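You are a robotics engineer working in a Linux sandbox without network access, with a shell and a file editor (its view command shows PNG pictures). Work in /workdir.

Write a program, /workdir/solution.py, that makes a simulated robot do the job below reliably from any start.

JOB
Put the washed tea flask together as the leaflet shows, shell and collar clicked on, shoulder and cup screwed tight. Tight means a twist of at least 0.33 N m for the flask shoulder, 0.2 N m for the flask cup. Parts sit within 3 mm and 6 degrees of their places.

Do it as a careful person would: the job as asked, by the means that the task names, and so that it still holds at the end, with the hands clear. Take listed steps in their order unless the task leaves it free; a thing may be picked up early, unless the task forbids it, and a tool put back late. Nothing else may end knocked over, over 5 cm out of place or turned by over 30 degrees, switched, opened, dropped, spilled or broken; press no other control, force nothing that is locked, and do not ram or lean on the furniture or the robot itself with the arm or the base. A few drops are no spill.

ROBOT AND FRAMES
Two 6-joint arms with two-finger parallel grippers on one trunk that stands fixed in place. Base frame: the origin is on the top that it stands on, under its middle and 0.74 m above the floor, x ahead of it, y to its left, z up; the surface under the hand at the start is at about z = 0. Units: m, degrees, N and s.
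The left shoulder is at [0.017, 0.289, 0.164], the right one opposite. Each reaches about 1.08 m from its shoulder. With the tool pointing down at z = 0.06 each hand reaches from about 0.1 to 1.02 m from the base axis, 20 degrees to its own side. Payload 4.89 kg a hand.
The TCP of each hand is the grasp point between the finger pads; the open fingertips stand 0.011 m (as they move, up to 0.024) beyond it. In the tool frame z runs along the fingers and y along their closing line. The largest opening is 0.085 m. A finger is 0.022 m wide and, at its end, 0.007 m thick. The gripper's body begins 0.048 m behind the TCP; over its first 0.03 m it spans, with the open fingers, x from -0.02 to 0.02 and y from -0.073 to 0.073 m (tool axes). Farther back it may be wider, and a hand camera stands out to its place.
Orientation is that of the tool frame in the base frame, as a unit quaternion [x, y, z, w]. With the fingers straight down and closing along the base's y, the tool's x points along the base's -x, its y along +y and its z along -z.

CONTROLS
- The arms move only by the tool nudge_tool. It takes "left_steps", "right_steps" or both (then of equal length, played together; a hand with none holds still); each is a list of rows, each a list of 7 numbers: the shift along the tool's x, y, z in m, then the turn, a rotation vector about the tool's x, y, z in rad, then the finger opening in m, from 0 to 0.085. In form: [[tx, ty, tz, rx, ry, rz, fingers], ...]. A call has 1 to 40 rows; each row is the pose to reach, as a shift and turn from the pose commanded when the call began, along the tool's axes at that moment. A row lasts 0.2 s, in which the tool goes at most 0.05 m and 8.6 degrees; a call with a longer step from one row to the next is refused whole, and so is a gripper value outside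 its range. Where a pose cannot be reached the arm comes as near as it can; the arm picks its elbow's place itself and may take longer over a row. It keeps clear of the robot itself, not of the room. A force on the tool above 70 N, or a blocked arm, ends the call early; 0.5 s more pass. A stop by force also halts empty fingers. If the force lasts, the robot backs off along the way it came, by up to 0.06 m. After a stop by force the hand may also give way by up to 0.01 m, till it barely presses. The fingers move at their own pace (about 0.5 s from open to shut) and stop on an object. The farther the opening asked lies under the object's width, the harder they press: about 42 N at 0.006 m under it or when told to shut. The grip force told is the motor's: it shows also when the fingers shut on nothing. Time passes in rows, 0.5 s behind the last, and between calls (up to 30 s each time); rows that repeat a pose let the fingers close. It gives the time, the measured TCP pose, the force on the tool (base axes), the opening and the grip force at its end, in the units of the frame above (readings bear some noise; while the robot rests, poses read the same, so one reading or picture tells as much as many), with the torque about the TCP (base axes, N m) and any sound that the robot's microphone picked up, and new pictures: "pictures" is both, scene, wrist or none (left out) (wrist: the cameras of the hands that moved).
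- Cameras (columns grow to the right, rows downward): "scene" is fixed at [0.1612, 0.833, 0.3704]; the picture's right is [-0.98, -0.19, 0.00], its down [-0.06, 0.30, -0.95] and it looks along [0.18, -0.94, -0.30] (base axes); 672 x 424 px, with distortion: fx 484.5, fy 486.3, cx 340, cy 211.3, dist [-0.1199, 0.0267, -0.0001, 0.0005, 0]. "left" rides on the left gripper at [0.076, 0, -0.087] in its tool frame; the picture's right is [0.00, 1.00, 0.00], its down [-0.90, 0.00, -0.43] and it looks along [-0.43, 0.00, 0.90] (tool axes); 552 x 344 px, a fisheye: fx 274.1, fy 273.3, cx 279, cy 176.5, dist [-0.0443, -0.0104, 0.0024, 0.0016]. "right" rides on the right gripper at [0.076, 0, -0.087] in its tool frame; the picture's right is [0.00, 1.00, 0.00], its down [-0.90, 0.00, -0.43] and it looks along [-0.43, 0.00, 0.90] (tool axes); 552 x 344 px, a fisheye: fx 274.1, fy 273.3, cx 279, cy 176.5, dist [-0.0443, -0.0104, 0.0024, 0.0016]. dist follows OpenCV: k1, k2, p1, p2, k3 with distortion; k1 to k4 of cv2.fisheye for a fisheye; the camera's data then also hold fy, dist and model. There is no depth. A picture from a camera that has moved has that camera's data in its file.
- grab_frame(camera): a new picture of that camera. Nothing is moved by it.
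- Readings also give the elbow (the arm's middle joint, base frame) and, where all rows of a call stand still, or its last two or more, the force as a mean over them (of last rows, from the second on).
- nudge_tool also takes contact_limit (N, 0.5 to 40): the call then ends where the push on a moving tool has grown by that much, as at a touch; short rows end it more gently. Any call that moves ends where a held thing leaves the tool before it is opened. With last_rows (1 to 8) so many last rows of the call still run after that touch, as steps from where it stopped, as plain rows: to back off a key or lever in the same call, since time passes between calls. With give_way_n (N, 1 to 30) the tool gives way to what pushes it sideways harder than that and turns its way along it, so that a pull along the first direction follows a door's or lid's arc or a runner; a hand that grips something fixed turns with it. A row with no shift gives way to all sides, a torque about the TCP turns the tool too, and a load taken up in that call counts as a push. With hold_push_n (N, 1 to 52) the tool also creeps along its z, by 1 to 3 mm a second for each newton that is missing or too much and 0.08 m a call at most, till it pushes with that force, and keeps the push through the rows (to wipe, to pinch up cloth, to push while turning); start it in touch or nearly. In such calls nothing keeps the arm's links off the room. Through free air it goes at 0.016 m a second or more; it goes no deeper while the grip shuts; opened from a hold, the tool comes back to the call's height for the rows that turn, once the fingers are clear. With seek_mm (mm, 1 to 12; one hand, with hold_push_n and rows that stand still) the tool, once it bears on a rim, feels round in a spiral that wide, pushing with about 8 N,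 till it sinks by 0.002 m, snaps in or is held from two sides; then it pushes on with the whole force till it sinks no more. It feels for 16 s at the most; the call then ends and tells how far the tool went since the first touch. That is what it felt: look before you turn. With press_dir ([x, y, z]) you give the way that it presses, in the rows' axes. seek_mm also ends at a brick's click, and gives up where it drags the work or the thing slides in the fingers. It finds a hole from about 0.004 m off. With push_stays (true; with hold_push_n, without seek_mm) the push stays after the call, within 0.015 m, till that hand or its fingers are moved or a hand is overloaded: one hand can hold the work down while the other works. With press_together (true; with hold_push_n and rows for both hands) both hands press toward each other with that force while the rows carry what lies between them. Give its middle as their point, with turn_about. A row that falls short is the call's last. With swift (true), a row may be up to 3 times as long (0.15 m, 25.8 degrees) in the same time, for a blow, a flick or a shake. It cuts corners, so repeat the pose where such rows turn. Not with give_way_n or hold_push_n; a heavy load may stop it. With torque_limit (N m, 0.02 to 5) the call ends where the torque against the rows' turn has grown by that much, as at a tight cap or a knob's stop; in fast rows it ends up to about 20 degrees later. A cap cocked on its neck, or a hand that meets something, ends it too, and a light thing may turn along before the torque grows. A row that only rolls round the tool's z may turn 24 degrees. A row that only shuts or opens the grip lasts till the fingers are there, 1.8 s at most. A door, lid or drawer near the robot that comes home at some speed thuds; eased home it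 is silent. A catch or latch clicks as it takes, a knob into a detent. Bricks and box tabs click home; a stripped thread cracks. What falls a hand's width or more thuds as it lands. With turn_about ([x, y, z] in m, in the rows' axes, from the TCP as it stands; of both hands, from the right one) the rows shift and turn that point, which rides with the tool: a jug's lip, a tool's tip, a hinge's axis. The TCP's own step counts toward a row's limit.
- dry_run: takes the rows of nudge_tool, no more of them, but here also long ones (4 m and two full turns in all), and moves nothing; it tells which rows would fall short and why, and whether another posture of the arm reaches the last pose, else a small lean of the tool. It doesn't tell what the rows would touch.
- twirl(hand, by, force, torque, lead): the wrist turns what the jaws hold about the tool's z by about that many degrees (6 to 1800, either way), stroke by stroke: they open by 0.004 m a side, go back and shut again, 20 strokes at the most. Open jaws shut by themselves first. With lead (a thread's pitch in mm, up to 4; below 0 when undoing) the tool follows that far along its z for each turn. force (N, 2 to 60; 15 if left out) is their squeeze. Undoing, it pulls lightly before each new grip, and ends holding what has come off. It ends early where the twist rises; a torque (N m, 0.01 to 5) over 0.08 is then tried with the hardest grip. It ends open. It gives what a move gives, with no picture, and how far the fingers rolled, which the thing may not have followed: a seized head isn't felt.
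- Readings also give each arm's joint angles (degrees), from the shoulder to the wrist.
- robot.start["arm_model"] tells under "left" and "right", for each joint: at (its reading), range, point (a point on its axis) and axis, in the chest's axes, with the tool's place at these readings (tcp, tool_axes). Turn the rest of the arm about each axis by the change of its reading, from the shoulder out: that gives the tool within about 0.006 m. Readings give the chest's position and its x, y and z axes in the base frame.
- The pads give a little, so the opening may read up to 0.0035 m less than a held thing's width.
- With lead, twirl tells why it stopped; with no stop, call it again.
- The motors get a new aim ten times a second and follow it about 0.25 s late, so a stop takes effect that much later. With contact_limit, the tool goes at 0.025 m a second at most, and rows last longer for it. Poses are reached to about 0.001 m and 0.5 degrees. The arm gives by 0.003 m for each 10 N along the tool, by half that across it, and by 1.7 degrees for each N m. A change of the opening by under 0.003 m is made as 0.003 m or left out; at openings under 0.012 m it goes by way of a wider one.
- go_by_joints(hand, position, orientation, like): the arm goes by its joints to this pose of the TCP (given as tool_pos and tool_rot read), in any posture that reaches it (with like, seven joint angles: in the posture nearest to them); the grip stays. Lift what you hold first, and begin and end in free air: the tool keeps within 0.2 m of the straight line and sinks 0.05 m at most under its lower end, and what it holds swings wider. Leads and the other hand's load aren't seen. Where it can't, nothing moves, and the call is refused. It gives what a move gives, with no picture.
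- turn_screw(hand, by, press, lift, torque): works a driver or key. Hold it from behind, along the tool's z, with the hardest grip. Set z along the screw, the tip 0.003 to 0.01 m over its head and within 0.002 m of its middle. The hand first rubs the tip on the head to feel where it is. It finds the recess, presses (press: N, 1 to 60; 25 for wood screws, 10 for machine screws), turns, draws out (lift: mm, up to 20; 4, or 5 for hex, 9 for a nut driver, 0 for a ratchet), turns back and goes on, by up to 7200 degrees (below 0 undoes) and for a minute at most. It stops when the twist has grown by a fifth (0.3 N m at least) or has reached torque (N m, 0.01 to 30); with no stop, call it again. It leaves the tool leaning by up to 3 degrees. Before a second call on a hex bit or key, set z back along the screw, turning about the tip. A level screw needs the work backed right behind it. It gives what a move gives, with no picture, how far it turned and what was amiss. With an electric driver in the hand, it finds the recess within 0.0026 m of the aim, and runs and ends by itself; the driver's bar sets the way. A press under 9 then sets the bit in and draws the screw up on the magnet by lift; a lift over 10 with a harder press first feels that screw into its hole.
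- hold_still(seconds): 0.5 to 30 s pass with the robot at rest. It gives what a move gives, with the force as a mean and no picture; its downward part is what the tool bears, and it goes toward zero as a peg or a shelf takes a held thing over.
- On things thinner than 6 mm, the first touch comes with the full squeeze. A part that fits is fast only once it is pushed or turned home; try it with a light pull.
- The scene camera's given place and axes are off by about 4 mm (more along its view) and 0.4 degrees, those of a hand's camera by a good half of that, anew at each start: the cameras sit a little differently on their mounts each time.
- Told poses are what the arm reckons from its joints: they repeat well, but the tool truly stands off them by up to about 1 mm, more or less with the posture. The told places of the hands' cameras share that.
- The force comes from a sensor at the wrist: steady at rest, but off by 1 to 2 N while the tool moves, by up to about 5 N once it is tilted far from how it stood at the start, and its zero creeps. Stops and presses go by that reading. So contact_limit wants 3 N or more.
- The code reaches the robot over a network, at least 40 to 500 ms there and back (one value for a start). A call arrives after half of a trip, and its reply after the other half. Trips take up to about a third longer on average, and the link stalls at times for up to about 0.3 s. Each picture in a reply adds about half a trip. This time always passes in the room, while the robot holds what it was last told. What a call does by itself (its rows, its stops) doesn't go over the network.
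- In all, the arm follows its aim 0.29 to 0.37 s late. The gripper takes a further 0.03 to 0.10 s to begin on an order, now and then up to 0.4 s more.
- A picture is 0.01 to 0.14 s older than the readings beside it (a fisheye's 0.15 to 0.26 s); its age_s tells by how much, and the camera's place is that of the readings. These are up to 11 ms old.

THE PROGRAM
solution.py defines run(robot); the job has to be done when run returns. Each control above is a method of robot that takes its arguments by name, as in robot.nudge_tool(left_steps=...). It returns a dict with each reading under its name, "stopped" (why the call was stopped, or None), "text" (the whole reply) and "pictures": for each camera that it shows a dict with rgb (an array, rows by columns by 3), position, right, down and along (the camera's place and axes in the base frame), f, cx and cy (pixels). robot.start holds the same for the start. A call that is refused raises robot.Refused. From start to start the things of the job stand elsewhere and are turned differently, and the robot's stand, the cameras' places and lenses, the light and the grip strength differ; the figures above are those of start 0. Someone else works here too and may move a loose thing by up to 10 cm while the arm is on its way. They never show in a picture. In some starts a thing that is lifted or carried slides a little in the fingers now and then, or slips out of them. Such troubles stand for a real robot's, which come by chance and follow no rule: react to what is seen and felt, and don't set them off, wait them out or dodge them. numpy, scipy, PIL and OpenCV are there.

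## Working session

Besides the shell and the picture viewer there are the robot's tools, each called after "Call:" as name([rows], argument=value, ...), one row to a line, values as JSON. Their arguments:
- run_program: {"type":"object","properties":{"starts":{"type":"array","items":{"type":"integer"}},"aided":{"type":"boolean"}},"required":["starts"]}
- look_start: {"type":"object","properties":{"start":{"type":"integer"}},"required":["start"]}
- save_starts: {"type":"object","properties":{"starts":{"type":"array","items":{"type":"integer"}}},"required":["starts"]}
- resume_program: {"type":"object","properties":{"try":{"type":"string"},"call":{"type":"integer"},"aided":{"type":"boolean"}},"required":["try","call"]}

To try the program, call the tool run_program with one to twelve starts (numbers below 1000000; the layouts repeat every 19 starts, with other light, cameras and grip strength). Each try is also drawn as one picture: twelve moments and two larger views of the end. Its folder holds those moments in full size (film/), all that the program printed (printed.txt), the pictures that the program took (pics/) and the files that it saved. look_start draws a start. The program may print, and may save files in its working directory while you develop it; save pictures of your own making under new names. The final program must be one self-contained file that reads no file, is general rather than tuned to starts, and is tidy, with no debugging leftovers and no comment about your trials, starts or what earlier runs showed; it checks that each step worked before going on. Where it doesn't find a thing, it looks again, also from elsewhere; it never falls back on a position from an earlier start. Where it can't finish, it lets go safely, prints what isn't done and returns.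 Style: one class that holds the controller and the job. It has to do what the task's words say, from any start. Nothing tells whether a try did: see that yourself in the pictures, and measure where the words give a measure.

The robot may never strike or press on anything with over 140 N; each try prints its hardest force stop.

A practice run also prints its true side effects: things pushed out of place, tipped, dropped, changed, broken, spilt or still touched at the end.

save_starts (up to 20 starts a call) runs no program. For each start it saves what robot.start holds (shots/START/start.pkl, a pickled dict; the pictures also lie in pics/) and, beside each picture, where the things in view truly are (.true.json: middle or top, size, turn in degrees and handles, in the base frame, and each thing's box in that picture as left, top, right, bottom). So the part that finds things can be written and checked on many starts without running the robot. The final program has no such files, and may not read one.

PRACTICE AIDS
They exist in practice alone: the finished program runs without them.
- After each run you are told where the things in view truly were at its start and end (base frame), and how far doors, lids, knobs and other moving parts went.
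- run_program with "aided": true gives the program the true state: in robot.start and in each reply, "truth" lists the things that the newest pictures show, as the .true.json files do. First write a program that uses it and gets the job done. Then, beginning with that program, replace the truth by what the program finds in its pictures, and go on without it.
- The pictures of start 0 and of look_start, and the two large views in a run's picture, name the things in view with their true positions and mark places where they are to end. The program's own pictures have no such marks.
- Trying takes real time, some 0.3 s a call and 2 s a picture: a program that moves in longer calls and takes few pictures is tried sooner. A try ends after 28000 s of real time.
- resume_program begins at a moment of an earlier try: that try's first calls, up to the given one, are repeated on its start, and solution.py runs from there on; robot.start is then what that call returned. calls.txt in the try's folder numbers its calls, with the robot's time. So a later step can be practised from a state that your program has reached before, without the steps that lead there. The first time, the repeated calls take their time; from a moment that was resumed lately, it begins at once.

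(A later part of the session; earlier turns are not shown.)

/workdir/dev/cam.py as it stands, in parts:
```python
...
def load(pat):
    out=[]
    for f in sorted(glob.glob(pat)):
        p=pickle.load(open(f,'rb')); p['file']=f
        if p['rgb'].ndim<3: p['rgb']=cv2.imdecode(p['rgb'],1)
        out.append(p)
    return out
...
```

```bash
cd /workdir && cat > dev/mover1.py <<'EOF'
import sys,glob,pickle,numpy as np
for d in sorted(glob.glob('runs/024_*')):
    seen={}
    fs=sorted(glob.glob(d+'/shot*.pkl'))
    prev=None
    for f in fs:
        p=pickle.load(open(f,'rb'))
        for t in p.get('truth',[]):
            k=t['name']
            if k in seen and np.linalg.norm(np.subtract(t['centre'],seen[k][0]))>0.01:
                print(d[-8:],k,seen[k][0],'->',t['centre'],'last seen',seen[k][1],'now',f.split('shot_')[1],np.round(p['pos'],3),'prev',prev)
            seen[k]=(t['centre'],f.split('shot_')[1])
        prev=(f.split('shot_')[1],np.round(p['pos'],3))
EOF
python dev/mover1.py | cut -c1-300; tail -n 25 runs/027_start118/log.txt | cut -c1-200
```

```text
start100 grey draining tray [0.392, 0.254, 0.007] -> [0.359, -0.248, 0.006] last seen 001_survey.pkl now 001_survey.pkl [0.4  0.36 0.3 ] prev None
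start100 grey draining tray [0.359, -0.248, 0.006] -> [0.392, 0.254, 0.007] last seen 001_survey.pkl now 002_survey.pkl [0.4   0.12  0.299] prev ('001_survey.pkl', array([0.4 , 0.36, 0.3 ]))
start100 grey draining tray [0.392, 0.254, 0.007] -> [0.359, -0.248, 0.006] last seen 002_survey.pkl now 002_survey.pkl [0.4   0.12  0.299] prev ('001_survey.pkl', array([0.4 , 0.36, 0.3 ]))
start100 grey draining tray [0.359, -0.248, 0.006] -> [0.392, 0.254, 0.007] last seen 002_survey.pkl now 003_survey.pkl [0.36  0.1   0.301] prev ('002_survey.pkl', array([0.4  , 0.12 , 0.299]))
start100 grey draining tray [0.392, 0.254, 0.007] -> [0.359, -0.248, 0.006] last seen 003_survey.pkl now 003_survey.pkl [0.36  0.1   0.301] prev ('002_survey.pkl', array([0.4  , 0.12 , 0.299]))
start100 grey draining tray [0.359, -0.248, 0.006] -> [0.392, 0.254, 0.007] last seen 003_survey.pkl now 004_survey.pkl [0.36  0.3   0.299] prev ('003_survey.pkl', array([0.36 , 0.1  , 0.301]))
start100 grey draining tray [0.392, 0.254, 0.007] -> [0.359, -0.248, 0.006] last seen 004_survey.pkl now 004_survey.pkl [0.36  0.3   0.299] prev ('003_survey.pkl', array([0.36 , 0.1  , 0.301]))
start100 grey draining tray [0.359, -0.248, 0.006] -> [0.392, 0.254, 0.007] last seen 005_survey.pkl now 005_survey.pkl [ 0.4  -0.36  0.3 ] prev ('004_survey.pkl', array([0.36 , 0.3  , 0.299]))
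start100 grey draining tray [0.392, 0.254, 0.007] -> [0.359, -0.248, 0.006] last seen 005_survey.pkl now 006_survey.pkl [ 0.401 -0.121  0.3  ] prev ('005_survey.pkl', array([ 0.4 , -0.36,  0.3 ]))
start100 grey draining tray [0.359, -0.248, 0.006] -> [0.392, 0.254, 0.007] last seen 006_survey.pkl now 006_survey.pkl [ 0.401 -0.121  0.3  ] prev ('005_survey.pkl', array([ 0.4 , -0.36,  0.3 ]))
start100 grey draining tray [0.392, 0.254, 0.007] -> [0.359, -0.248, 0.006] last seen 006_survey.pkl now 007_survey.pkl [ 0.36 -0.1   0.3 ] prev ('006_survey.pkl', array([ 0.401, -0.121,  0.3  ]))
start100 grey draining tray [0.359, -0.248, 0.006] -> [0.392, 0.254, 0.007] last seen 007_survey.pkl now 007_survey.pkl [ 0.36 -0.1   0.3 ] prev ('006_survey.pkl', array([ 0.401, -0.121,  0.3  ]))
start100 grey draining tray [0.392, 0.254, 0.007] -> [0.359, -0.248, 0.006] last seen 007_survey.pkl now 008_survey.pkl [ 0.361 -0.3    0.3  ] prev ('007_survey.pkl', array([ 0.36, -0.1 ,  0.3 ]))
start100 grey draining tray [0.359, -0.248, 0.006] -> [0.392, 0.254, 0.007] last seen 008_survey.pkl now 008_survey.pkl [ 0.361 -0.3    0.3  ] prev ('007_survey.pkl', array([ 0.36, -0.1 ,  0.3 ]))
start100 grey draining tray [0.392, 0.254, 0.007] -> [0.359, -0.248, 0.006] last seen 009_locate_foot.pkl now 009_locate_foot.pkl [0.396 0.036 0.112] prev ('008_survey.pkl', array([ 0.361, -0.3  ,  0.3  ]))
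start100 grey draining tray [0.359, -0.248, 0.006] -> [0.392, 0.254, 0.007] last seen 010_locate_foot.pkl now 010_locate_foot.pkl [ 0.358 -0.032  0.143] prev ('009_locate_foot.pkl', array([0.396, 0.036, 0.112]))
start100 grey draining tray [0.392, 0.254, 0.007] -> [0.359, -0.248, 0.006] last seen 011_locate_pad.pkl now 011_locate_pad.pkl [0.317 0.074 0.092] prev ('010_locate_foot.pkl', array([ 0.358, -0.032,  0.143]))
start100 grey draining tray [0.359, -0.248, 0.006] -> [0.392, 0.254, 0.007] last seen 011_locate_pad.pkl now 012_locate_pad.pkl [0.404 0.139 0.122] prev ('011_locate_pad.pkl', array([0.317, 0.074, 0.092]))
start100 grey draining tray [0.392, 0.254, 0.007] -> [0.359, -0.248, 0.006] last seen 012_locate_pad.pkl now 012_locate_pad.pkl [0.404 0.139 0.122] prev ('011_locate_pad.pkl', array([0.317, 0.074, 0.092]))
start100 grey draining tray [0.359, -0.248, 0.006] -> [0.392, 0.254, 0.007] last seen 012_locate_pad.pkl now 013_locate_liner.pkl [0.532 0.175 0.266] prev ('012_locate_pad.pkl', array([0.404, 0.139, 0.122]))
start100 grey draining tray [0.392, 0.254, 0.007] -> [0.359, -0.248, 0.006] last seen 013_locate_liner.pkl now 013_locate_liner.pkl [0.532 0.175 0.266] prev ('012_locate_pad.pkl', array([0.404, 0.139, 0.122]))
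start100 grey draining tray [0.359, -0.248, 0.006] -> [0.392, 0.254, 0.007] last seen 013_locate_liner.pkl now 014_locate_liner.pkl [0.497 0.074 0.266] prev ('013_locate_liner.pkl', array([0.532, 0.175, 0.266]))
start100 grey draining tray [0.392, 0.254, 0.007] -> [0.359, -0.248, 0.006] last seen 014_locate_liner.pkl now 014_locate_liner.pkl [0.497 0.074 0.266] prev ('013_locate_liner.pkl', array([0.532, 0.175, 0.266]))
start100 grey draining tray [0.359, -0.248, 0.006] -> [0.392, 0.254, 0.007] last seen 014_locate_liner.pkl now 015_locate_seal.pkl [0.36  0.197 0.078] prev ('014_locate_liner.pkl', array([0.497, 0.074, 0.266]))
start100 grey draining tray [0.392, 0.254, 0.007] -> [0.359, -0.248, 0.006] last seen 015_locate_seal.pkl now 015_locate_seal.pkl [0.36  0.197 0.078] prev ('014_locate_liner.pkl', array([0.497, 0.074, 0.266]))
start100 grey draining tray [0.359, -0.248, 0.006] -> [0.392, 0.254, 0.007] last seen 015_locate_seal.pkl now 016_locate_seal.pkl [0.37  0.329 0.078] prev ('015_locate_seal.pkl', array([0.36 , 0.197, 0.078]))
start100 grey draining tray [0.392, 0.254, 0.007] -> [0.359, -0.248, 0.006] last seen 016_locate_seal.pkl now 016_locate_seal.pkl [0.37  0.329 0.078] prev ('015_locate_seal.pkl', array([0.36 , 0.197, 0.078]))
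start100 grey draining tray [0.359, -0.248, 0.006] -> [0.392, 0.254, 0.007] last seen 016_locate_seal.pkl now 017_locate_strainer.pkl [0.48  0.35  0.122] prev ('016_locate_seal.pkl', array([0.37 , 0.329, 0.078]))
start100 grey draining tray [0.392, 0.254, 0.007] -> [0.359, -0.248, 0.006] last seen 017_locate_strainer.pkl now 017_locate_strainer.pkl [0.48  0.35  0.122] prev ('016_locate_seal.pkl', array([0.37 , 0.329, 0.078]))
start100 grey draining tray [0.359, -0.248, 0.006] -> [0.392, 0.254, 0.007] last seen 017_locate_strainer.pkl now 018_locate_strainer.pkl [0.5   0.206 0.175] prev ('017_locate_strainer.pkl', array([0.48 , 0.35 , 0.122]))
start100 grey draining tray [0.392, 0.254, 0.007] -> [0.359, -0.248, 0.006] last seen 018_locate_strainer.pkl now 018_locate_strainer.pkl [0.5   0.206 0.175] prev ('017_locate_strainer.pkl', array([0.48 , 0.35 , 0.122]))
start100 grey draining tray [0.359, -0.248, 0.006] -> [0.392, 0.254, 0.007] last seen 018_locate_strainer.pkl now 019_locate_cork.pkl [0.436 0.308 0.102] prev ('018_locate_strainer.pkl', array([0.5  , 0.206, 0.175]))
start100 grey draining tray [0.392, 0.254, 0.007] -> [0.359, -0.248, 0.006] last seen 019_locate_cork.pkl now 019_locate_cork.pkl [0.436 0.308 0.102] prev ('018_locate_strainer.pkl', array([0.5  , 0.206, 0.175]))
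start100 grey draining tray [0.359, -0.248, 0.006] -> [0.392, 0.254, 0.007] last seen 019_locate_cork.pkl now 020_locate_cork.pkl [0.399 0.448 0.091] prev ('019_locate_cork.pkl', array([0.436, 0.308, 0.102]))
start100 grey draining tray [0.392, 0.254, 0.007] -> [0.359, -0.248, 0.006] last seen 020_locate_cork.pkl now 020_locate_cork.pkl [0.399 0.448 0.091] prev ('019_locate_cork.pkl', array([0.436, 0.308, 0.102]))
start100 grey draining tray [0.359, -0.248, 0.006] -> [0.392, 0.254, 0.007] last seen 021_locate_foot.pkl now 021_locate_foot.pkl [ 0.396 -0.025  0.113] prev ('020_locate_cork.pkl', array([0.399, 0.448, 0.091]))
start100 grey draining tray [0.392, 0.254, 0.007] -> [0.359, -0.248, 0.006] last seen 022_locate_foot.pkl now 022_locate_foot.pkl [0.347 0.036 0.113] prev ('021_locate_foot.pkl', array([ 0.396, -0.025,  0.113]))
start100 grey draining tray [0.359, -0.248, 0.006] -> [0.392, 0.254, 0.007] last seen 023_locate_shell.pkl now 023_locate_shell.pkl [ 0.418 -0.138  0.225] prev ('022_locate_foot.pkl', array([0.347, 0.036, 0.113]))
start100 grey draining tray [0.392, 0.254, 0.007] -> [0.359, -0.248, 0.006] last seen 023_locate_shell.pkl now 024_locate_shell.pkl [ 0.442 -0.227  0.226] prev ('023_locate_shell.pkl', array([ 0.418, -0.138,  0.225]))
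start100 grey draining tray [0.359, -0.248, 0.006] -> [0.392, 0.254, 0.007] last seen 024_locate_shell.pkl now 024_locate_shell.pkl [ 0.442 -0.227  0.226] prev ('023_locate_shell.pkl', array([ 0.418, -0.138,  0.225]))
start100 grey draining tray [0.392, 0.254, 0.007] -> [0.359, -0.248, 0.006] last seen 024_locate_shell.pkl now 025_locate_shoulder.pkl [ 0.296 -0.196  0.164] prev ('024_locate_shell.pkl', array([ 0.442, -0.227,  0.226]))
start100 grey draining tray [0.359, -0.248, 0.006] -> [0.392, 0.254, 0.007] last seen 025_locate_shoulder.pkl now 025_locate_shoulder.pkl [ 0.296 -0.196  0.164] prev ('024_locate_shell.pkl', array([ 0.442, -0.227,  0.226]))
start100 grey draining tray [0.392, 0.254, 0.007] -> [0.359, -0.248, 0.006] last seen 025_locate_shoulder.pkl now 026_locate_shoulder.pkl [ 0.266 -0.118  0.195] prev ('025_locate_shoulder.pkl', array([ 0.296, -0.196,  0.164]))
start100 grey draining tray [0.359, -0.248, 0.006] -> [0.392, 0.254, 0.007] last seen 026_locate_shoulder.pkl now 026_locate_shoulder.pkl [ 0.266 -0.118  0.195] prev ('025_locate_shoulder.pkl', array([ 0.296, -0.196,  0.164]))
start100 grey draining tray [0.392, 0.254, 0.007] -> [0.359, -0.248, 0.006] last seen 026_locate_shoulder.pkl now 027_locate_collar.pkl [ 0.253 -0.206  0.108] prev ('026_locate_shoulder.pkl', array([ 0.266, -0.118,  0.195]))
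start100 grey draining tray [0.359, -0.248, 0.006] -> [0.392, 0.254, 0.007] last seen 027_locate_collar.pkl now 027_locate_collar.pkl [ 0.253 -0.206  0.108] prev ('026_locate_shoulder.pkl', array([ 0.266, -0.118,  0.195]))
start100 grey draining tray [0.392, 0.254, 0.007] -> [0.359, -0.248, 0.006] last seen 027_locate_collar.pkl now 028_locate_collar.pkl [ 0.262 -0.336  0.085] prev ('027_locate_collar.pkl', array([ 0.253, -0.206,  0.108]))
start100 grey draining tray [0.359, -0.248, 0.006] -> [0.392, 0.254, 0.007] last seen 028_locate_collar.pkl now 028_locate_collar.pkl [ 0.262 -0.336  0.085] prev ('027_locate_collar.pkl', array([ 0.253, -0.206,  0.108]))
start100 grey draining tray [0.392, 0.254, 0.007] -> [0.359, -0.248, 0.006] last seen 028_locate_collar.pkl now 029_locate_cup.pkl [ 0.371 -0.41   0.144] prev ('028_locate_collar.pkl', array([ 0.262, -0.336,  0.085]))
start100 grey draining tray [0.359, -0.248, 0.006] -> [0.392, 0.254, 0.007] last seen 029_locate_cup.pkl now 029_locate_cup.pkl [ 0.371 -0.41   0.144] prev ('028_locate_collar.pkl', array([ 0.262, -0.336,  0.085]))
start100 grey draining tray [0.392, 0.254, 0.007] -> [0.359, -0.248, 0.006] last seen 029_locate_cup.pkl now 030_locate_cup.pkl [ 0.407 -0.298  0.174] prev ('029_locate_cup.pkl', array([ 0.371, -0.41 ,  0.144]))
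start100 grey draining tray [0.359, -0.248, 0.006] -> [0.392, 0.254, 0.007] last seen 030_locate_cup.pkl now 030_locate_cup.pkl [ 0.407 -0.298  0.174] prev ('029_locate_cup.pkl', array([ 0.371, -0.41 ,  0.144]))
start101 grey draining tray [0.394, 0.311, 0.007] -> [0.4, -0.175, 0.006] last seen 001_survey.pkl now 001_survey.pkl [0.4  0.36 0.3 ] prev None
start101 grey draining tray [0.4, -0.175, 0.006] -> [0.394, 0.311, 0.007] last seen 001_survey.pkl now 002_survey.pkl [0.4  0.12 0.3 ] prev ('001_survey.pkl', array([0.4 , 0.36, 0.3 ]))
start101 grey draining tray [0.394, 0.311, 0.007] -> [0.4, -0.175, 0.006] last seen 002_survey.pkl now 002_survey.pkl [0.4  0.12 0.3 ] prev ('001_survey.pkl', array([0.4 , 0.36, 0.3 ]))
start101 grey draining tray [0.4, -0.175, 0.006] -> [0.394, 0.311, 0.007] last seen 002_survey.pkl now 003_survey.pkl [0.36 0.1  0.3 ] prev ('002_survey.pkl', array([0.4 , 0.12, 0.3 ]))
start101 grey draining tray [0.394, 0.311, 0.007] -> [0.4, -0.175, 0.006] last seen 003_survey.pkl now 003_survey.pkl [0.36 0.1  0.3 ] prev ('002_survey.pkl', array([0.4 , 0.12, 0.3 ]))
start101 grey draining tray [0.4, -0.175, 0.006] -> [0.394, 0.311, 0.007] last seen 003_survey.pkl now 004_survey.pkl [0.359 0.3   0.3  ] prev ('003_survey.pkl', array([0.36, 0.1 , 0.3 ]))
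start101 grey draining tray [0.394, 0.311, 0.007] -> [0.4, -0.175, 0.006] last seen 004_survey.pkl now 004_survey.pkl [0.359 0.3   0.3  ] prev ('003_survey.pkl', array([0.36, 0.1 , 0.3 ]))
start101 grey draining tray [0.4, -0.175, 0.006] -> [0.394, 0.311, 0.007] last seen 005_survey.pkl now 005_survey.pkl [ 0.4  -0.36  0.3 ] prev ('004_survey.pkl', array([0.359, 0.3  , 0.3  ]))
start101 grey draining tray [0.394, 0.311, 0.007] -> [0.4, -0.175, 0.006] last seen 005_survey.pkl now 006_survey.pkl [ 0.4   -0.12   0.299] prev ('005_survey.pkl', array([ 0.4 , -0.36,  0.3 ]))
start101 grey draining tray [0.4, -0.175, 0.006] -> [0.394, 0.311, 0.007] last seen 006_survey.pkl now 006_survey.pkl [ 0.4   -0.12   0.299] prev ('005_survey.pkl', array([ 0.4 , -0.36,  0.3 ]))
start101 grey draining tray [0.394, 0.311, 0.007] -> [0.4, -0.175, 0.006] last seen 006_survey.pkl now 007_survey.pkl [ 0.36  -0.1    0.299] prev ('006_survey.pkl', array([ 0.4  , -0.12 ,  0.299]))
start101 grey draining tray [0.4, -0.175, 0.006] -> [0.394, 0.311, 0.007] last seen 007_survey.pkl now 007_survey.pkl [ 0.36  -0.1    0.299] prev ('006_survey.pkl', array([ 0.4  , -0.12 ,  0.299]))
start101 grey draining tray [0.394, 0.311, 0.007] -> [0.4, -0.175, 0.006] last seen 007_survey.pkl now 008_survey.pkl [ 0.36 -0.3   0.3 ] prev ('007_survey.pkl', array([ 0.36 , -0.1  ,  0.299]))
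start101 grey draining tray [0.4, -0.175, 0.006] -> [0.394, 0.311, 0.007] last seen 008_survey.pkl now 008_survey.pkl [ 0.36 -0.3   0.3 ] prev ('007_survey.pkl', array([ 0.36 , -0.1  ,  0.299]))
start101 grey draining tray [0.394, 0.311, 0.007] -> [0.4, -0.175, 0.006] last seen 009_locate_foot.pkl now 009_locate_foot.pkl [0.363 0.093 0.198] prev ('008_survey.pkl', array([ 0.36, -0.3 ,  0.3 ]))
start101 grey draining tray [0.4, -0.175, 0.006] -> [0.394, 0.311, 0.007] last seen 010_locate_foot.pkl now 010_locate_foot.pkl [0.313 0.023 0.112] prev ('009_locate_foot.pkl', array([0.363, 0.093, 0.198]))
start101 grey draining tray [0.394, 0.311, 0.007] -> [0.4, -0.175, 0.006] last seen 011_locate_pad.pkl now 011_locate_pad.pkl [0.306 0.132 0.091] prev ('010_locate_foot.pkl', array([0.313, 0.023, 0.112]))
start101 grey draining tray [0.4, -0.175, 0.006] -> [0.394, 0.311, 0.007] last seen 011_locate_pad.pkl now 012_locate_pad.pkl [0.344 0.246 0.092] prev ('011_locate_pad.pkl', array([0.306, 0.132, 0.091]))
start101 grey draining tray [0.394, 0.311, 0.007] -> [0.4, -0.175, 0.006] last seen 012_locate_pad.pkl now 012_locate_pad.pkl [0.344 0.246 0.092] prev ('011_locate_pad.pkl', array([0.306, 0.132, 0.091]))
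start101 grey draining tray [0.4, -0.175, 0.006] -> [0.394, 0.311, 0.007] last seen 012_locate_pad.pkl now 013_locate_liner.pkl [0.497 0.108 0.262] prev ('012_locate_pad.pkl', array([0.344, 0.246, 0.092]))
start101 grey draining tray [0.394, 0.311, 0.007] -> [0.4, -0.175, 0.006] last seen 013_locate_liner.pkl now 013_locate_liner.pkl [0.497 0.108 0.262] prev ('012_locate_pad.pkl', array([0.344, 0.246, 0.092]))
start101 grey draining tray [0.4, -0.175, 0.006] -> [0.394, 0.311, 0.007] last seen 014_locate_liner.pkl now 014_locate_liner.pkl [0.467 0.006 0.292] prev ('013_locate_liner.pkl', array([0.497, 0.108, 0.262]))
< truncated lines 75-550 >
...0.112]))
start110 grey draining tray [0.358, -0.365, 0.006] -> [0.4, 0.165, 0.007] last seen 023_locate_shell.pkl now 023_locate_shell.pkl [ 0.41  -0.246  0.226] prev ('022_locate_foot.pkl', array([ 0.282, -0.052,  0.113]))
start110 grey draining tray [0.4, 0.165, 0.007] -> [0.358, -0.365, 0.006] last seen 023_locate_shell.pkl now 024_locate_shell.pkl [ 0.446 -0.317  0.255] prev ('023_locate_shell.pkl', array([ 0.41 , -0.246,  0.226]))
start110 grey draining tray [0.358, -0.365, 0.006] -> [0.4, 0.165, 0.007] last seen 024_locate_shell.pkl now 024_locate_shell.pkl [ 0.446 -0.317  0.255] prev ('023_locate_shell.pkl', array([ 0.41 , -0.246,  0.226]))
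start110 grey draining tray [0.4, 0.165, 0.007] -> [0.358, -0.365, 0.006] last seen 024_locate_shell.pkl now 025_locate_shoulder.pkl [ 0.276 -0.321  0.164] prev ('024_locate_shell.pkl', array([ 0.446, -0.317,  0.255]))
start110 grey draining tray [0.358, -0.365, 0.006] -> [0.4, 0.165, 0.007] last seen 025_locate_shoulder.pkl now 025_locate_shoulder.pkl [ 0.276 -0.321  0.164] prev ('024_locate_shell.pkl', array([ 0.446, -0.317,  0.255]))
start110 grey draining tray [0.4, 0.165, 0.007] -> [0.358, -0.365, 0.006] last seen 025_locate_shoulder.pkl now 026_locate_shoulder.pkl [ 0.276 -0.237  0.194] prev ('025_locate_shoulder.pkl', array([ 0.276, -0.321,  0.164]))
start110 grey draining tray [0.358, -0.365, 0.006] -> [0.4, 0.165, 0.007] last seen 026_locate_shoulder.pkl now 026_locate_shoulder.pkl [ 0.276 -0.237  0.194] prev ('025_locate_shoulder.pkl', array([ 0.276, -0.321,  0.164]))
start110 grey draining tray [0.4, 0.165, 0.007] -> [0.358, -0.365, 0.006] last seen 026_locate_shoulder.pkl now 027_locate_collar.pkl [ 0.296 -0.338  0.109] prev ('026_locate_shoulder.pkl', array([ 0.276, -0.237,  0.194]))
start110 grey draining tray [0.358, -0.365, 0.006] -> [0.4, 0.165, 0.007] last seen 027_locate_collar.pkl now 027_locate_collar.pkl [ 0.296 -0.338  0.109] prev ('026_locate_shoulder.pkl', array([ 0.276, -0.237,  0.194]))
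start110 grey draining tray [0.4, 0.165, 0.007] -> [0.358, -0.365, 0.006] last seen 027_locate_collar.pkl now 028_locate_collar.pkl [ 0.303 -0.441  0.139] prev ('027_locate_collar.pkl', array([ 0.296, -0.338,  0.109]))
start110 grey draining tray [0.358, -0.365, 0.006] -> [0.4, 0.165, 0.007] last seen 028_locate_collar.pkl now 028_locate_collar.pkl [ 0.303 -0.441  0.139] prev ('027_locate_collar.pkl', array([ 0.296, -0.338,  0.109]))
start110 grey draining tray [0.4, 0.165, 0.007] -> [0.358, -0.365, 0.006] last seen 028_locate_collar.pkl now 029_locate_cup.pkl [ 0.345 -0.488  0.143] prev ('028_locate_collar.pkl', array([ 0.303, -0.441,  0.139]))
start110 grey draining tray [0.358, -0.365, 0.006] -> [0.4, 0.165, 0.007] last seen 029_locate_cup.pkl now 029_locate_cup.pkl [ 0.345 -0.488  0.143] prev ('028_locate_collar.pkl', array([ 0.303, -0.441,  0.139]))
start110 grey draining tray [0.4, 0.165, 0.007] -> [0.358, -0.365, 0.006] last seen 029_locate_cup.pkl now 030_locate_cup.pkl [ 0.412 -0.386  0.205] prev ('029_locate_cup.pkl', array([ 0.345, -0.488,  0.143]))
start110 grey draining tray [0.358, -0.365, 0.006] -> [0.4, 0.165, 0.007] last seen 030_locate_cup.pkl now 030_locate_cup.pkl [ 0.412 -0.386  0.205] prev ('029_locate_cup.pkl', array([ 0.345, -0.488,  0.143]))
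start111 grey draining tray [0.4, 0.265, 0.007] -> [0.341, -0.238, 0.006] last seen 001_survey.pkl now 001_survey.pkl [0.4  0.36 0.3 ] prev None
start111 grey draining tray [0.341, -0.238, 0.006] -> [0.4, 0.265, 0.007] last seen 001_survey.pkl now 002_survey.pkl [0.4  0.12 0.3 ] prev ('001_survey.pkl', array([0.4 , 0.36, 0.3 ]))
start111 grey draining tray [0.4, 0.265, 0.007] -> [0.341, -0.238, 0.006] last seen 002_survey.pkl now 002_survey.pkl [0.4  0.12 0.3 ] prev ('001_survey.pkl', array([0.4 , 0.36, 0.3 ]))
start111 grey draining tray [0.341, -0.238, 0.006] -> [0.4, 0.265, 0.007] last seen 002_survey.pkl now 003_survey.pkl [0.36 0.1  0.3 ] prev ('002_survey.pkl', array([0.4 , 0.12, 0.3 ]))
start111 grey draining tray [0.4, 0.265, 0.007] -> [0.341, -0.238, 0.006] last seen 003_survey.pkl now 003_survey.pkl [0.36 0.1  0.3 ] prev ('002_survey.pkl', array([0.4 , 0.12, 0.3 ]))
start111 grey draining tray [0.341, -0.238, 0.006] -> [0.4, 0.265, 0.007] last seen 003_survey.pkl now 004_survey.pkl [0.36 0.3  0.3 ] prev ('003_survey.pkl', array([0.36, 0.1 , 0.3 ]))
start111 grey draining tray [0.4, 0.265, 0.007] -> [0.341, -0.238, 0.006] last seen 004_survey.pkl now 004_survey.pkl [0.36 0.3  0.3 ] prev ('003_survey.pkl', array([0.36, 0.1 , 0.3 ]))
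start111 grey draining tray [0.341, -0.238, 0.006] -> [0.4, 0.265, 0.007] last seen 005_survey.pkl now 005_survey.pkl [ 0.4   -0.359  0.3  ] prev ('004_survey.pkl', array([0.36, 0.3 , 0.3 ]))
start111 grey draining tray [0.4, 0.265, 0.007] -> [0.341, -0.238, 0.006] last seen 005_survey.pkl now 006_survey.pkl [ 0.401 -0.12   0.299] prev ('005_survey.pkl', array([ 0.4  , -0.359,  0.3  ]))
start111 grey draining tray [0.341, -0.238, 0.006] -> [0.4, 0.265, 0.007] last seen 006_survey.pkl now 006_survey.pkl [ 0.401 -0.12   0.299] prev ('005_survey.pkl', array([ 0.4  , -0.359,  0.3  ]))
start111 grey draining tray [0.4, 0.265, 0.007] -> [0.341, -0.238, 0.006] last seen 006_survey.pkl now 007_survey.pkl [ 0.36 -0.1   0.3 ] prev ('006_survey.pkl', array([ 0.401, -0.12 ,  0.299]))
start111 grey draining tray [0.341, -0.238, 0.006] -> [0.4, 0.265, 0.007] last seen 007_survey.pkl now 007_survey.pkl [ 0.36 -0.1   0.3 ] prev ('006_survey.pkl', array([ 0.401, -0.12 ,  0.299]))
start111 grey draining tray [0.4, 0.265, 0.007] -> [0.341, -0.238, 0.006] last seen 007_survey.pkl now 008_survey.pkl [ 0.36 -0.3   0.3 ] prev ('007_survey.pkl', array([ 0.36, -0.1 ,  0.3 ]))
start111 grey draining tray [0.341, -0.238, 0.006] -> [0.4, 0.265, 0.007] last seen 008_survey.pkl now 008_survey.pkl [ 0.36 -0.3   0.3 ] prev ('007_survey.pkl', array([ 0.36, -0.1 ,  0.3 ]))
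start111 grey draining tray [0.4, 0.265, 0.007] -> [0.341, -0.238, 0.006] last seen 009_locate_foot.pkl now 009_locate_foot.pkl [0.392 0.071 0.198] prev ('008_survey.pkl', array([ 0.36, -0.3 ,  0.3 ]))
start111 grey draining tray [0.341, -0.238, 0.006] -> [0.4, 0.265, 0.007] last seen 010_locate_foot.pkl now 010_locate_foot.pkl [ 0.349 -0.008  0.143] prev ('009_locate_foot.pkl', array([0.392, 0.071, 0.198]))
start111 grey draining tray [0.4, 0.265, 0.007] -> [0.341, -0.238, 0.006] last seen 011_locate_pad.pkl now 011_locate_pad.pkl [0.246 0.118 0.093] prev ('010_locate_foot.pkl', array([ 0.349, -0.008,  0.143]))
start111 grey draining tray [0.341, -0.238, 0.006] -> [0.4, 0.265, 0.007] last seen 011_locate_pad.pkl now 012_locate_pad.pkl [0.298 0.229 0.092] prev ('011_locate_pad.pkl', array([0.246, 0.118, 0.093]))
start111 grey draining tray [0.4, 0.265, 0.007] -> [0.341, -0.238, 0.006] last seen 012_locate_pad.pkl now 012_locate_pad.pkl [0.298 0.229 0.092] prev ('011_locate_pad.pkl', array([0.246, 0.118, 0.093]))
start111 grey draining tray [0.341, -0.238, 0.006] -> [0.4, 0.265, 0.007] last seen 012_locate_pad.pkl now 013_locate_liner.pkl [0.517 0.054 0.262] prev ('012_locate_pad.pkl', array([0.298, 0.229, 0.092]))
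start111 grey draining tray [0.4, 0.265, 0.007] -> [0.341, -0.238, 0.006] last seen 013_locate_liner.pkl now 013_locate_liner.pkl [0.517 0.054 0.262] prev ('012_locate_pad.pkl', array([0.298, 0.229, 0.092]))
start111 grey draining tray [0.341, -0.238, 0.006] -> [0.4, 0.265, 0.007] last seen 014_locate_liner.pkl now 014_locate_liner.pkl [ 0.462 -0.038  0.262] prev ('013_locate_liner.pkl', array([0.517, 0.054, 0.262]))
start111 grey draining tray [0.4, 0.265, 0.007] -> [0.341, -0.238, 0.006] last seen 015_locate_seal.pkl now 015_locate_seal.pkl [0.337 0.337 0.078] prev ('014_locate_liner.pkl', array([ 0.462, -0.038,  0.262]))
start111 grey draining tray [0.341, -0.238, 0.006] -> [0.4, 0.265, 0.007] last seen 015_locate_seal.pkl now 016_locate_seal.pkl [0.276 0.455 0.079] prev ('015_locate_seal.pkl', array([0.337, 0.337, 0.078]))
start111 grey draining tray [0.4, 0.265, 0.007] -> [0.341, -0.238, 0.006] last seen 016_locate_seal.pkl now 016_locate_seal.pkl [0.276 0.455 0.079] prev ('015_locate_seal.pkl', array([0.337, 0.337, 0.078]))
start111 grey draining tray [0.341, -0.238, 0.006] -> [0.4, 0.265, 0.007] last seen 016_locate_seal.pkl now 017_locate_strainer.pkl [0.321 0.325 0.122] prev ('016_locate_seal.pkl', array([0.276, 0.455, 0.079]))
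start111 grey draining tray [0.4, 0.265, 0.007] -> [0.341, -0.238, 0.006] last seen 017_locate_strainer.pkl now 017_locate_strainer.pkl [0.321 0.325 0.122] prev ('016_locate_seal.pkl', array([0.276, 0.455, 0.079]))
start111 grey draining tray [0.341, -0.238, 0.006] -> [0.4, 0.265, 0.007] last seen 017_locate_strainer.pkl now 018_locate_strainer.pkl [0.303 0.183 0.123] prev ('017_locate_strainer.pkl', array([0.321, 0.325, 0.122]))
start111 grey draining tray [0.4, 0.265, 0.007] -> [0.341, -0.238, 0.006] last seen 018_locate_strainer.pkl now 018_locate_strainer.pkl [0.303 0.183 0.123] prev ('017_locate_strainer.pkl', array([0.321, 0.325, 0.122]))
start111 grey draining tray [0.341, -0.238, 0.006] -> [0.4, 0.265, 0.007] last seen 018_locate_strainer.pkl now 019_locate_cork.pkl [0.492 0.184 0.092] prev ('018_locate_strainer.pkl', array([0.303, 0.183, 0.123]))
start111 grey draining tray [0.4, 0.265, 0.007] -> [0.341, -0.238, 0.006] last seen 019_locate_cork.pkl now 019_locate_cork.pkl [0.492 0.184 0.092] prev ('018_locate_strainer.pkl', array([0.303, 0.183, 0.123]))
start111 grey draining tray [0.341, -0.238, 0.006] -> [0.4, 0.265, 0.007] last seen 019_locate_cork.pkl now 020_locate_cork.pkl [0.503 0.326 0.091] prev ('019_locate_cork.pkl', array([0.492, 0.184, 0.092]))
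start111 grey draining tray [0.4, 0.265, 0.007] -> [0.341, -0.238, 0.006] last seen 020_locate_cork.pkl now 020_locate_cork.pkl [0.503 0.326 0.091] prev ('019_locate_cork.pkl', array([0.492, 0.184, 0.092]))
start111 grey draining tray [0.341, -0.238, 0.006] -> [0.4, 0.265, 0.007] last seen 021_locate_foot.pkl now 021_locate_foot.pkl [ 0.398 -0.011  0.221] prev ('020_locate_cork.pkl', array([0.503, 0.326, 0.091]))
start111 grey draining tray [0.4, 0.265, 0.007] -> [0.341, -0.238, 0.006] last seen 022_locate_foot.pkl now 022_locate_foot.pkl [0.347 0.067 0.143] prev ('021_locate_foot.pkl', array([ 0.398, -0.011,  0.221]))
start111 grey draining tray [0.341, -0.238, 0.006] -> [0.4, 0.265, 0.007] last seen 023_locate_shell.pkl now 023_locate_shell.pkl [ 0.422 -0.15   0.226] prev ('022_locate_foot.pkl', array([0.347, 0.067, 0.143]))
start111 grey draining tray [0.4, 0.265, 0.007] -> [0.341, -0.238, 0.006] last seen 023_locate_shell.pkl now 024_locate_shell.pkl [ 0.473 -0.212  0.256] prev ('023_locate_shell.pkl', array([ 0.422, -0.15 ,  0.226]))
start111 grey draining tray [0.341, -0.238, 0.006] -> [0.4, 0.265, 0.007] last seen 024_locate_shell.pkl now 024_locate_shell.pkl [ 0.473 -0.212  0.256] prev ('023_locate_shell.pkl', array([ 0.422, -0.15 ,  0.226]))
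start111 grey draining tray [0.4, 0.265, 0.007] -> [0.341, -0.238, 0.006] last seen 024_locate_shell.pkl now 025_locate_shoulder.pkl [ 0.286 -0.182  0.164] prev ('024_locate_shell.pkl', array([ 0.473, -0.212,  0.256]))
start111 grey draining tray [0.341, -0.238, 0.006] -> [0.4, 0.265, 0.007] last seen 025_locate_shoulder.pkl now 025_locate_shoulder.pkl [ 0.286 -0.182  0.164] prev ('024_locate_shell.pkl', array([ 0.473, -0.212,  0.256]))
start111 grey draining tray [0.4, 0.265, 0.007] -> [0.341, -0.238, 0.006] last seen 025_locate_shoulder.pkl now 026_locate_shoulder.pkl [ 0.253 -0.106  0.193] prev ('025_locate_shoulder.pkl', array([ 0.286, -0.182,  0.164]))
start111 grey draining tray [0.341, -0.238, 0.006] -> [0.4, 0.265, 0.007] last seen 026_locate_shoulder.pkl now 026_locate_shoulder.pkl [ 0.253 -0.106  0.193] prev ('025_locate_shoulder.pkl', array([ 0.286, -0.182,  0.164]))
start111 grey draining tray [0.4, 0.265, 0.007] -> [0.341, -0.238, 0.006] last seen 026_locate_shoulder.pkl now 027_locate_collar.pkl [ 0.228 -0.192  0.109] prev ('026_locate_shoulder.pkl', array([ 0.253, -0.106,  0.193]))
start111 grey draining tray [0.341, -0.238, 0.006] -> [0.4, 0.265, 0.007] last seen 027_locate_collar.pkl now 027_locate_collar.pkl [ 0.228 -0.192  0.109] prev ('026_locate_shoulder.pkl', array([ 0.253, -0.106,  0.193]))
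start111 grey draining tray [0.4, 0.265, 0.007] -> [0.341, -0.238, 0.006] last seen 027_locate_collar.pkl now 028_locate_collar.pkl [ 0.248 -0.32   0.087] prev ('027_locate_collar.pkl', array([ 0.228, -0.192,  0.109]))
start111 grey draining tray [0.341, -0.238, 0.006] -> [0.4, 0.265, 0.007] last seen 028_locate_collar.pkl now 028_locate_collar.pkl [ 0.248 -0.32   0.087] prev ('027_locate_collar.pkl', array([ 0.228, -0.192,  0.109]))
start111 grey draining tray [0.4, 0.265, 0.007] -> [0.341, -0.238, 0.006] last seen 028_locate_collar.pkl now 029_locate_cup.pkl [ 0.396 -0.416  0.143] prev ('028_locate_collar.pkl', array([ 0.248, -0.32 ,  0.087]))
start111 grey draining tray [0.341, -0.238, 0.006] -> [0.4, 0.265, 0.007] last seen 029_locate_cup.pkl now 029_locate_cup.pkl [ 0.396 -0.416  0.143] prev ('028_locate_collar.pkl', array([ 0.248, -0.32 ,  0.087]))
start111 grey draining tray [0.4, 0.265, 0.007] -> [0.341, -0.238, 0.006] last seen 029_locate_cup.pkl now 030_locate_cup.pkl [ 0.421 -0.3    0.144] prev ('029_locate_cup.pkl', array([ 0.396, -0.416,  0.143]))
start111 grey draining tray [0.341, -0.238, 0.006] -> [0.4, 0.265, 0.007] last seen 030_locate_cup.pkl now 030_locate_cup.pkl [ 0.421 -0.3    0.144] prev ('029_locate_cup.pkl', array([ 0.396, -0.416,  0.143]))
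[855.6] shot 89 survey_
[860.8] shot 90 survey_
[866.1] shot 91 survey_
[871.6] shot 92 survey_
[875.9] candidate cup [ 0.371 -0.35   0.004] 0.80 views 4
[875.9]    fitted [ 0.37105018 -0.35099768  0.00252774] 0.46
[875.9] survey errors cup [ 0.1 -2.   0. ] handle -2
[884.2] shot 93 locate_cup
[884.2] offset cup [-0.   0.6  0. ] support 0.61
[890.5] shot 94 locate_cup
[890.5] offset cup [-0.   0.7  0. ] support 0.56
[890.5] located cup support 0.68
[890.5] offset cup [-0. -0.  0.] support 0.61
[890.5] offset cup [0. 0. 0.] support 0.63
[890.5] locate error right cup [ 0.  -1.3  0. ] mount [ 1.2  0.4  3.6 -5.2 -1.  -1.2]
[899.7] shot 95 pick_cup
[899.7] offset cup [-0.1  0.2  0. ] support 0.46
[906.9] shot 96 see_held_cup
[906.9] in hand free cup [ 0.2 -1.4 -0.9] axis [0.2 0.7] support 0.53
[906.9] in hand flat cup [-0.1 -0.9 -0. ] support 0.37
[906.9] held cup true-believed [0.2 0.9 0. ] tilt 0 w 0.0607 gf 37.5
[910.2]    right [] stopped in row 5 (right hand): the held thing left the tool; the commanded pose is now the measured one at [0.3712, -0.3507, 0.1689] w 0.0
[910.2] TROUBLE the right hand did not get where it should (stopped in row 5 (right hand): the held thing left the tool; the commanded pose is now the measured one)
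[911.3] shot 97 recover_cup
[912.5] shot 98 recover_cup
```

```bash
cd /workdir && python dev/mover1.py | grep -v tray | cut -c1-260 | head -8
```

```text
start106 flask cup [0.357, -0.367, 0.039] -> [0.278, -0.385, 0.039] last seen 029_locate_cup.pkl now 030_locate_cup.pkl [ 0.373 -0.309  0.143] prev ('029_locate_cup.pkl', array([ 0.34 , -0.424,  0.144]))
start107 flask shoulder [0.295, -0.238, 0.039] -> [0.29, -0.268, 0.039] last seen 026_locate_shoulder.pkl now 027_locate_collar.pkl [ 0.286 -0.289  0.124] prev ('026_locate_shoulder.pkl', array([ 0.288, -0.197,  0.164]))
```

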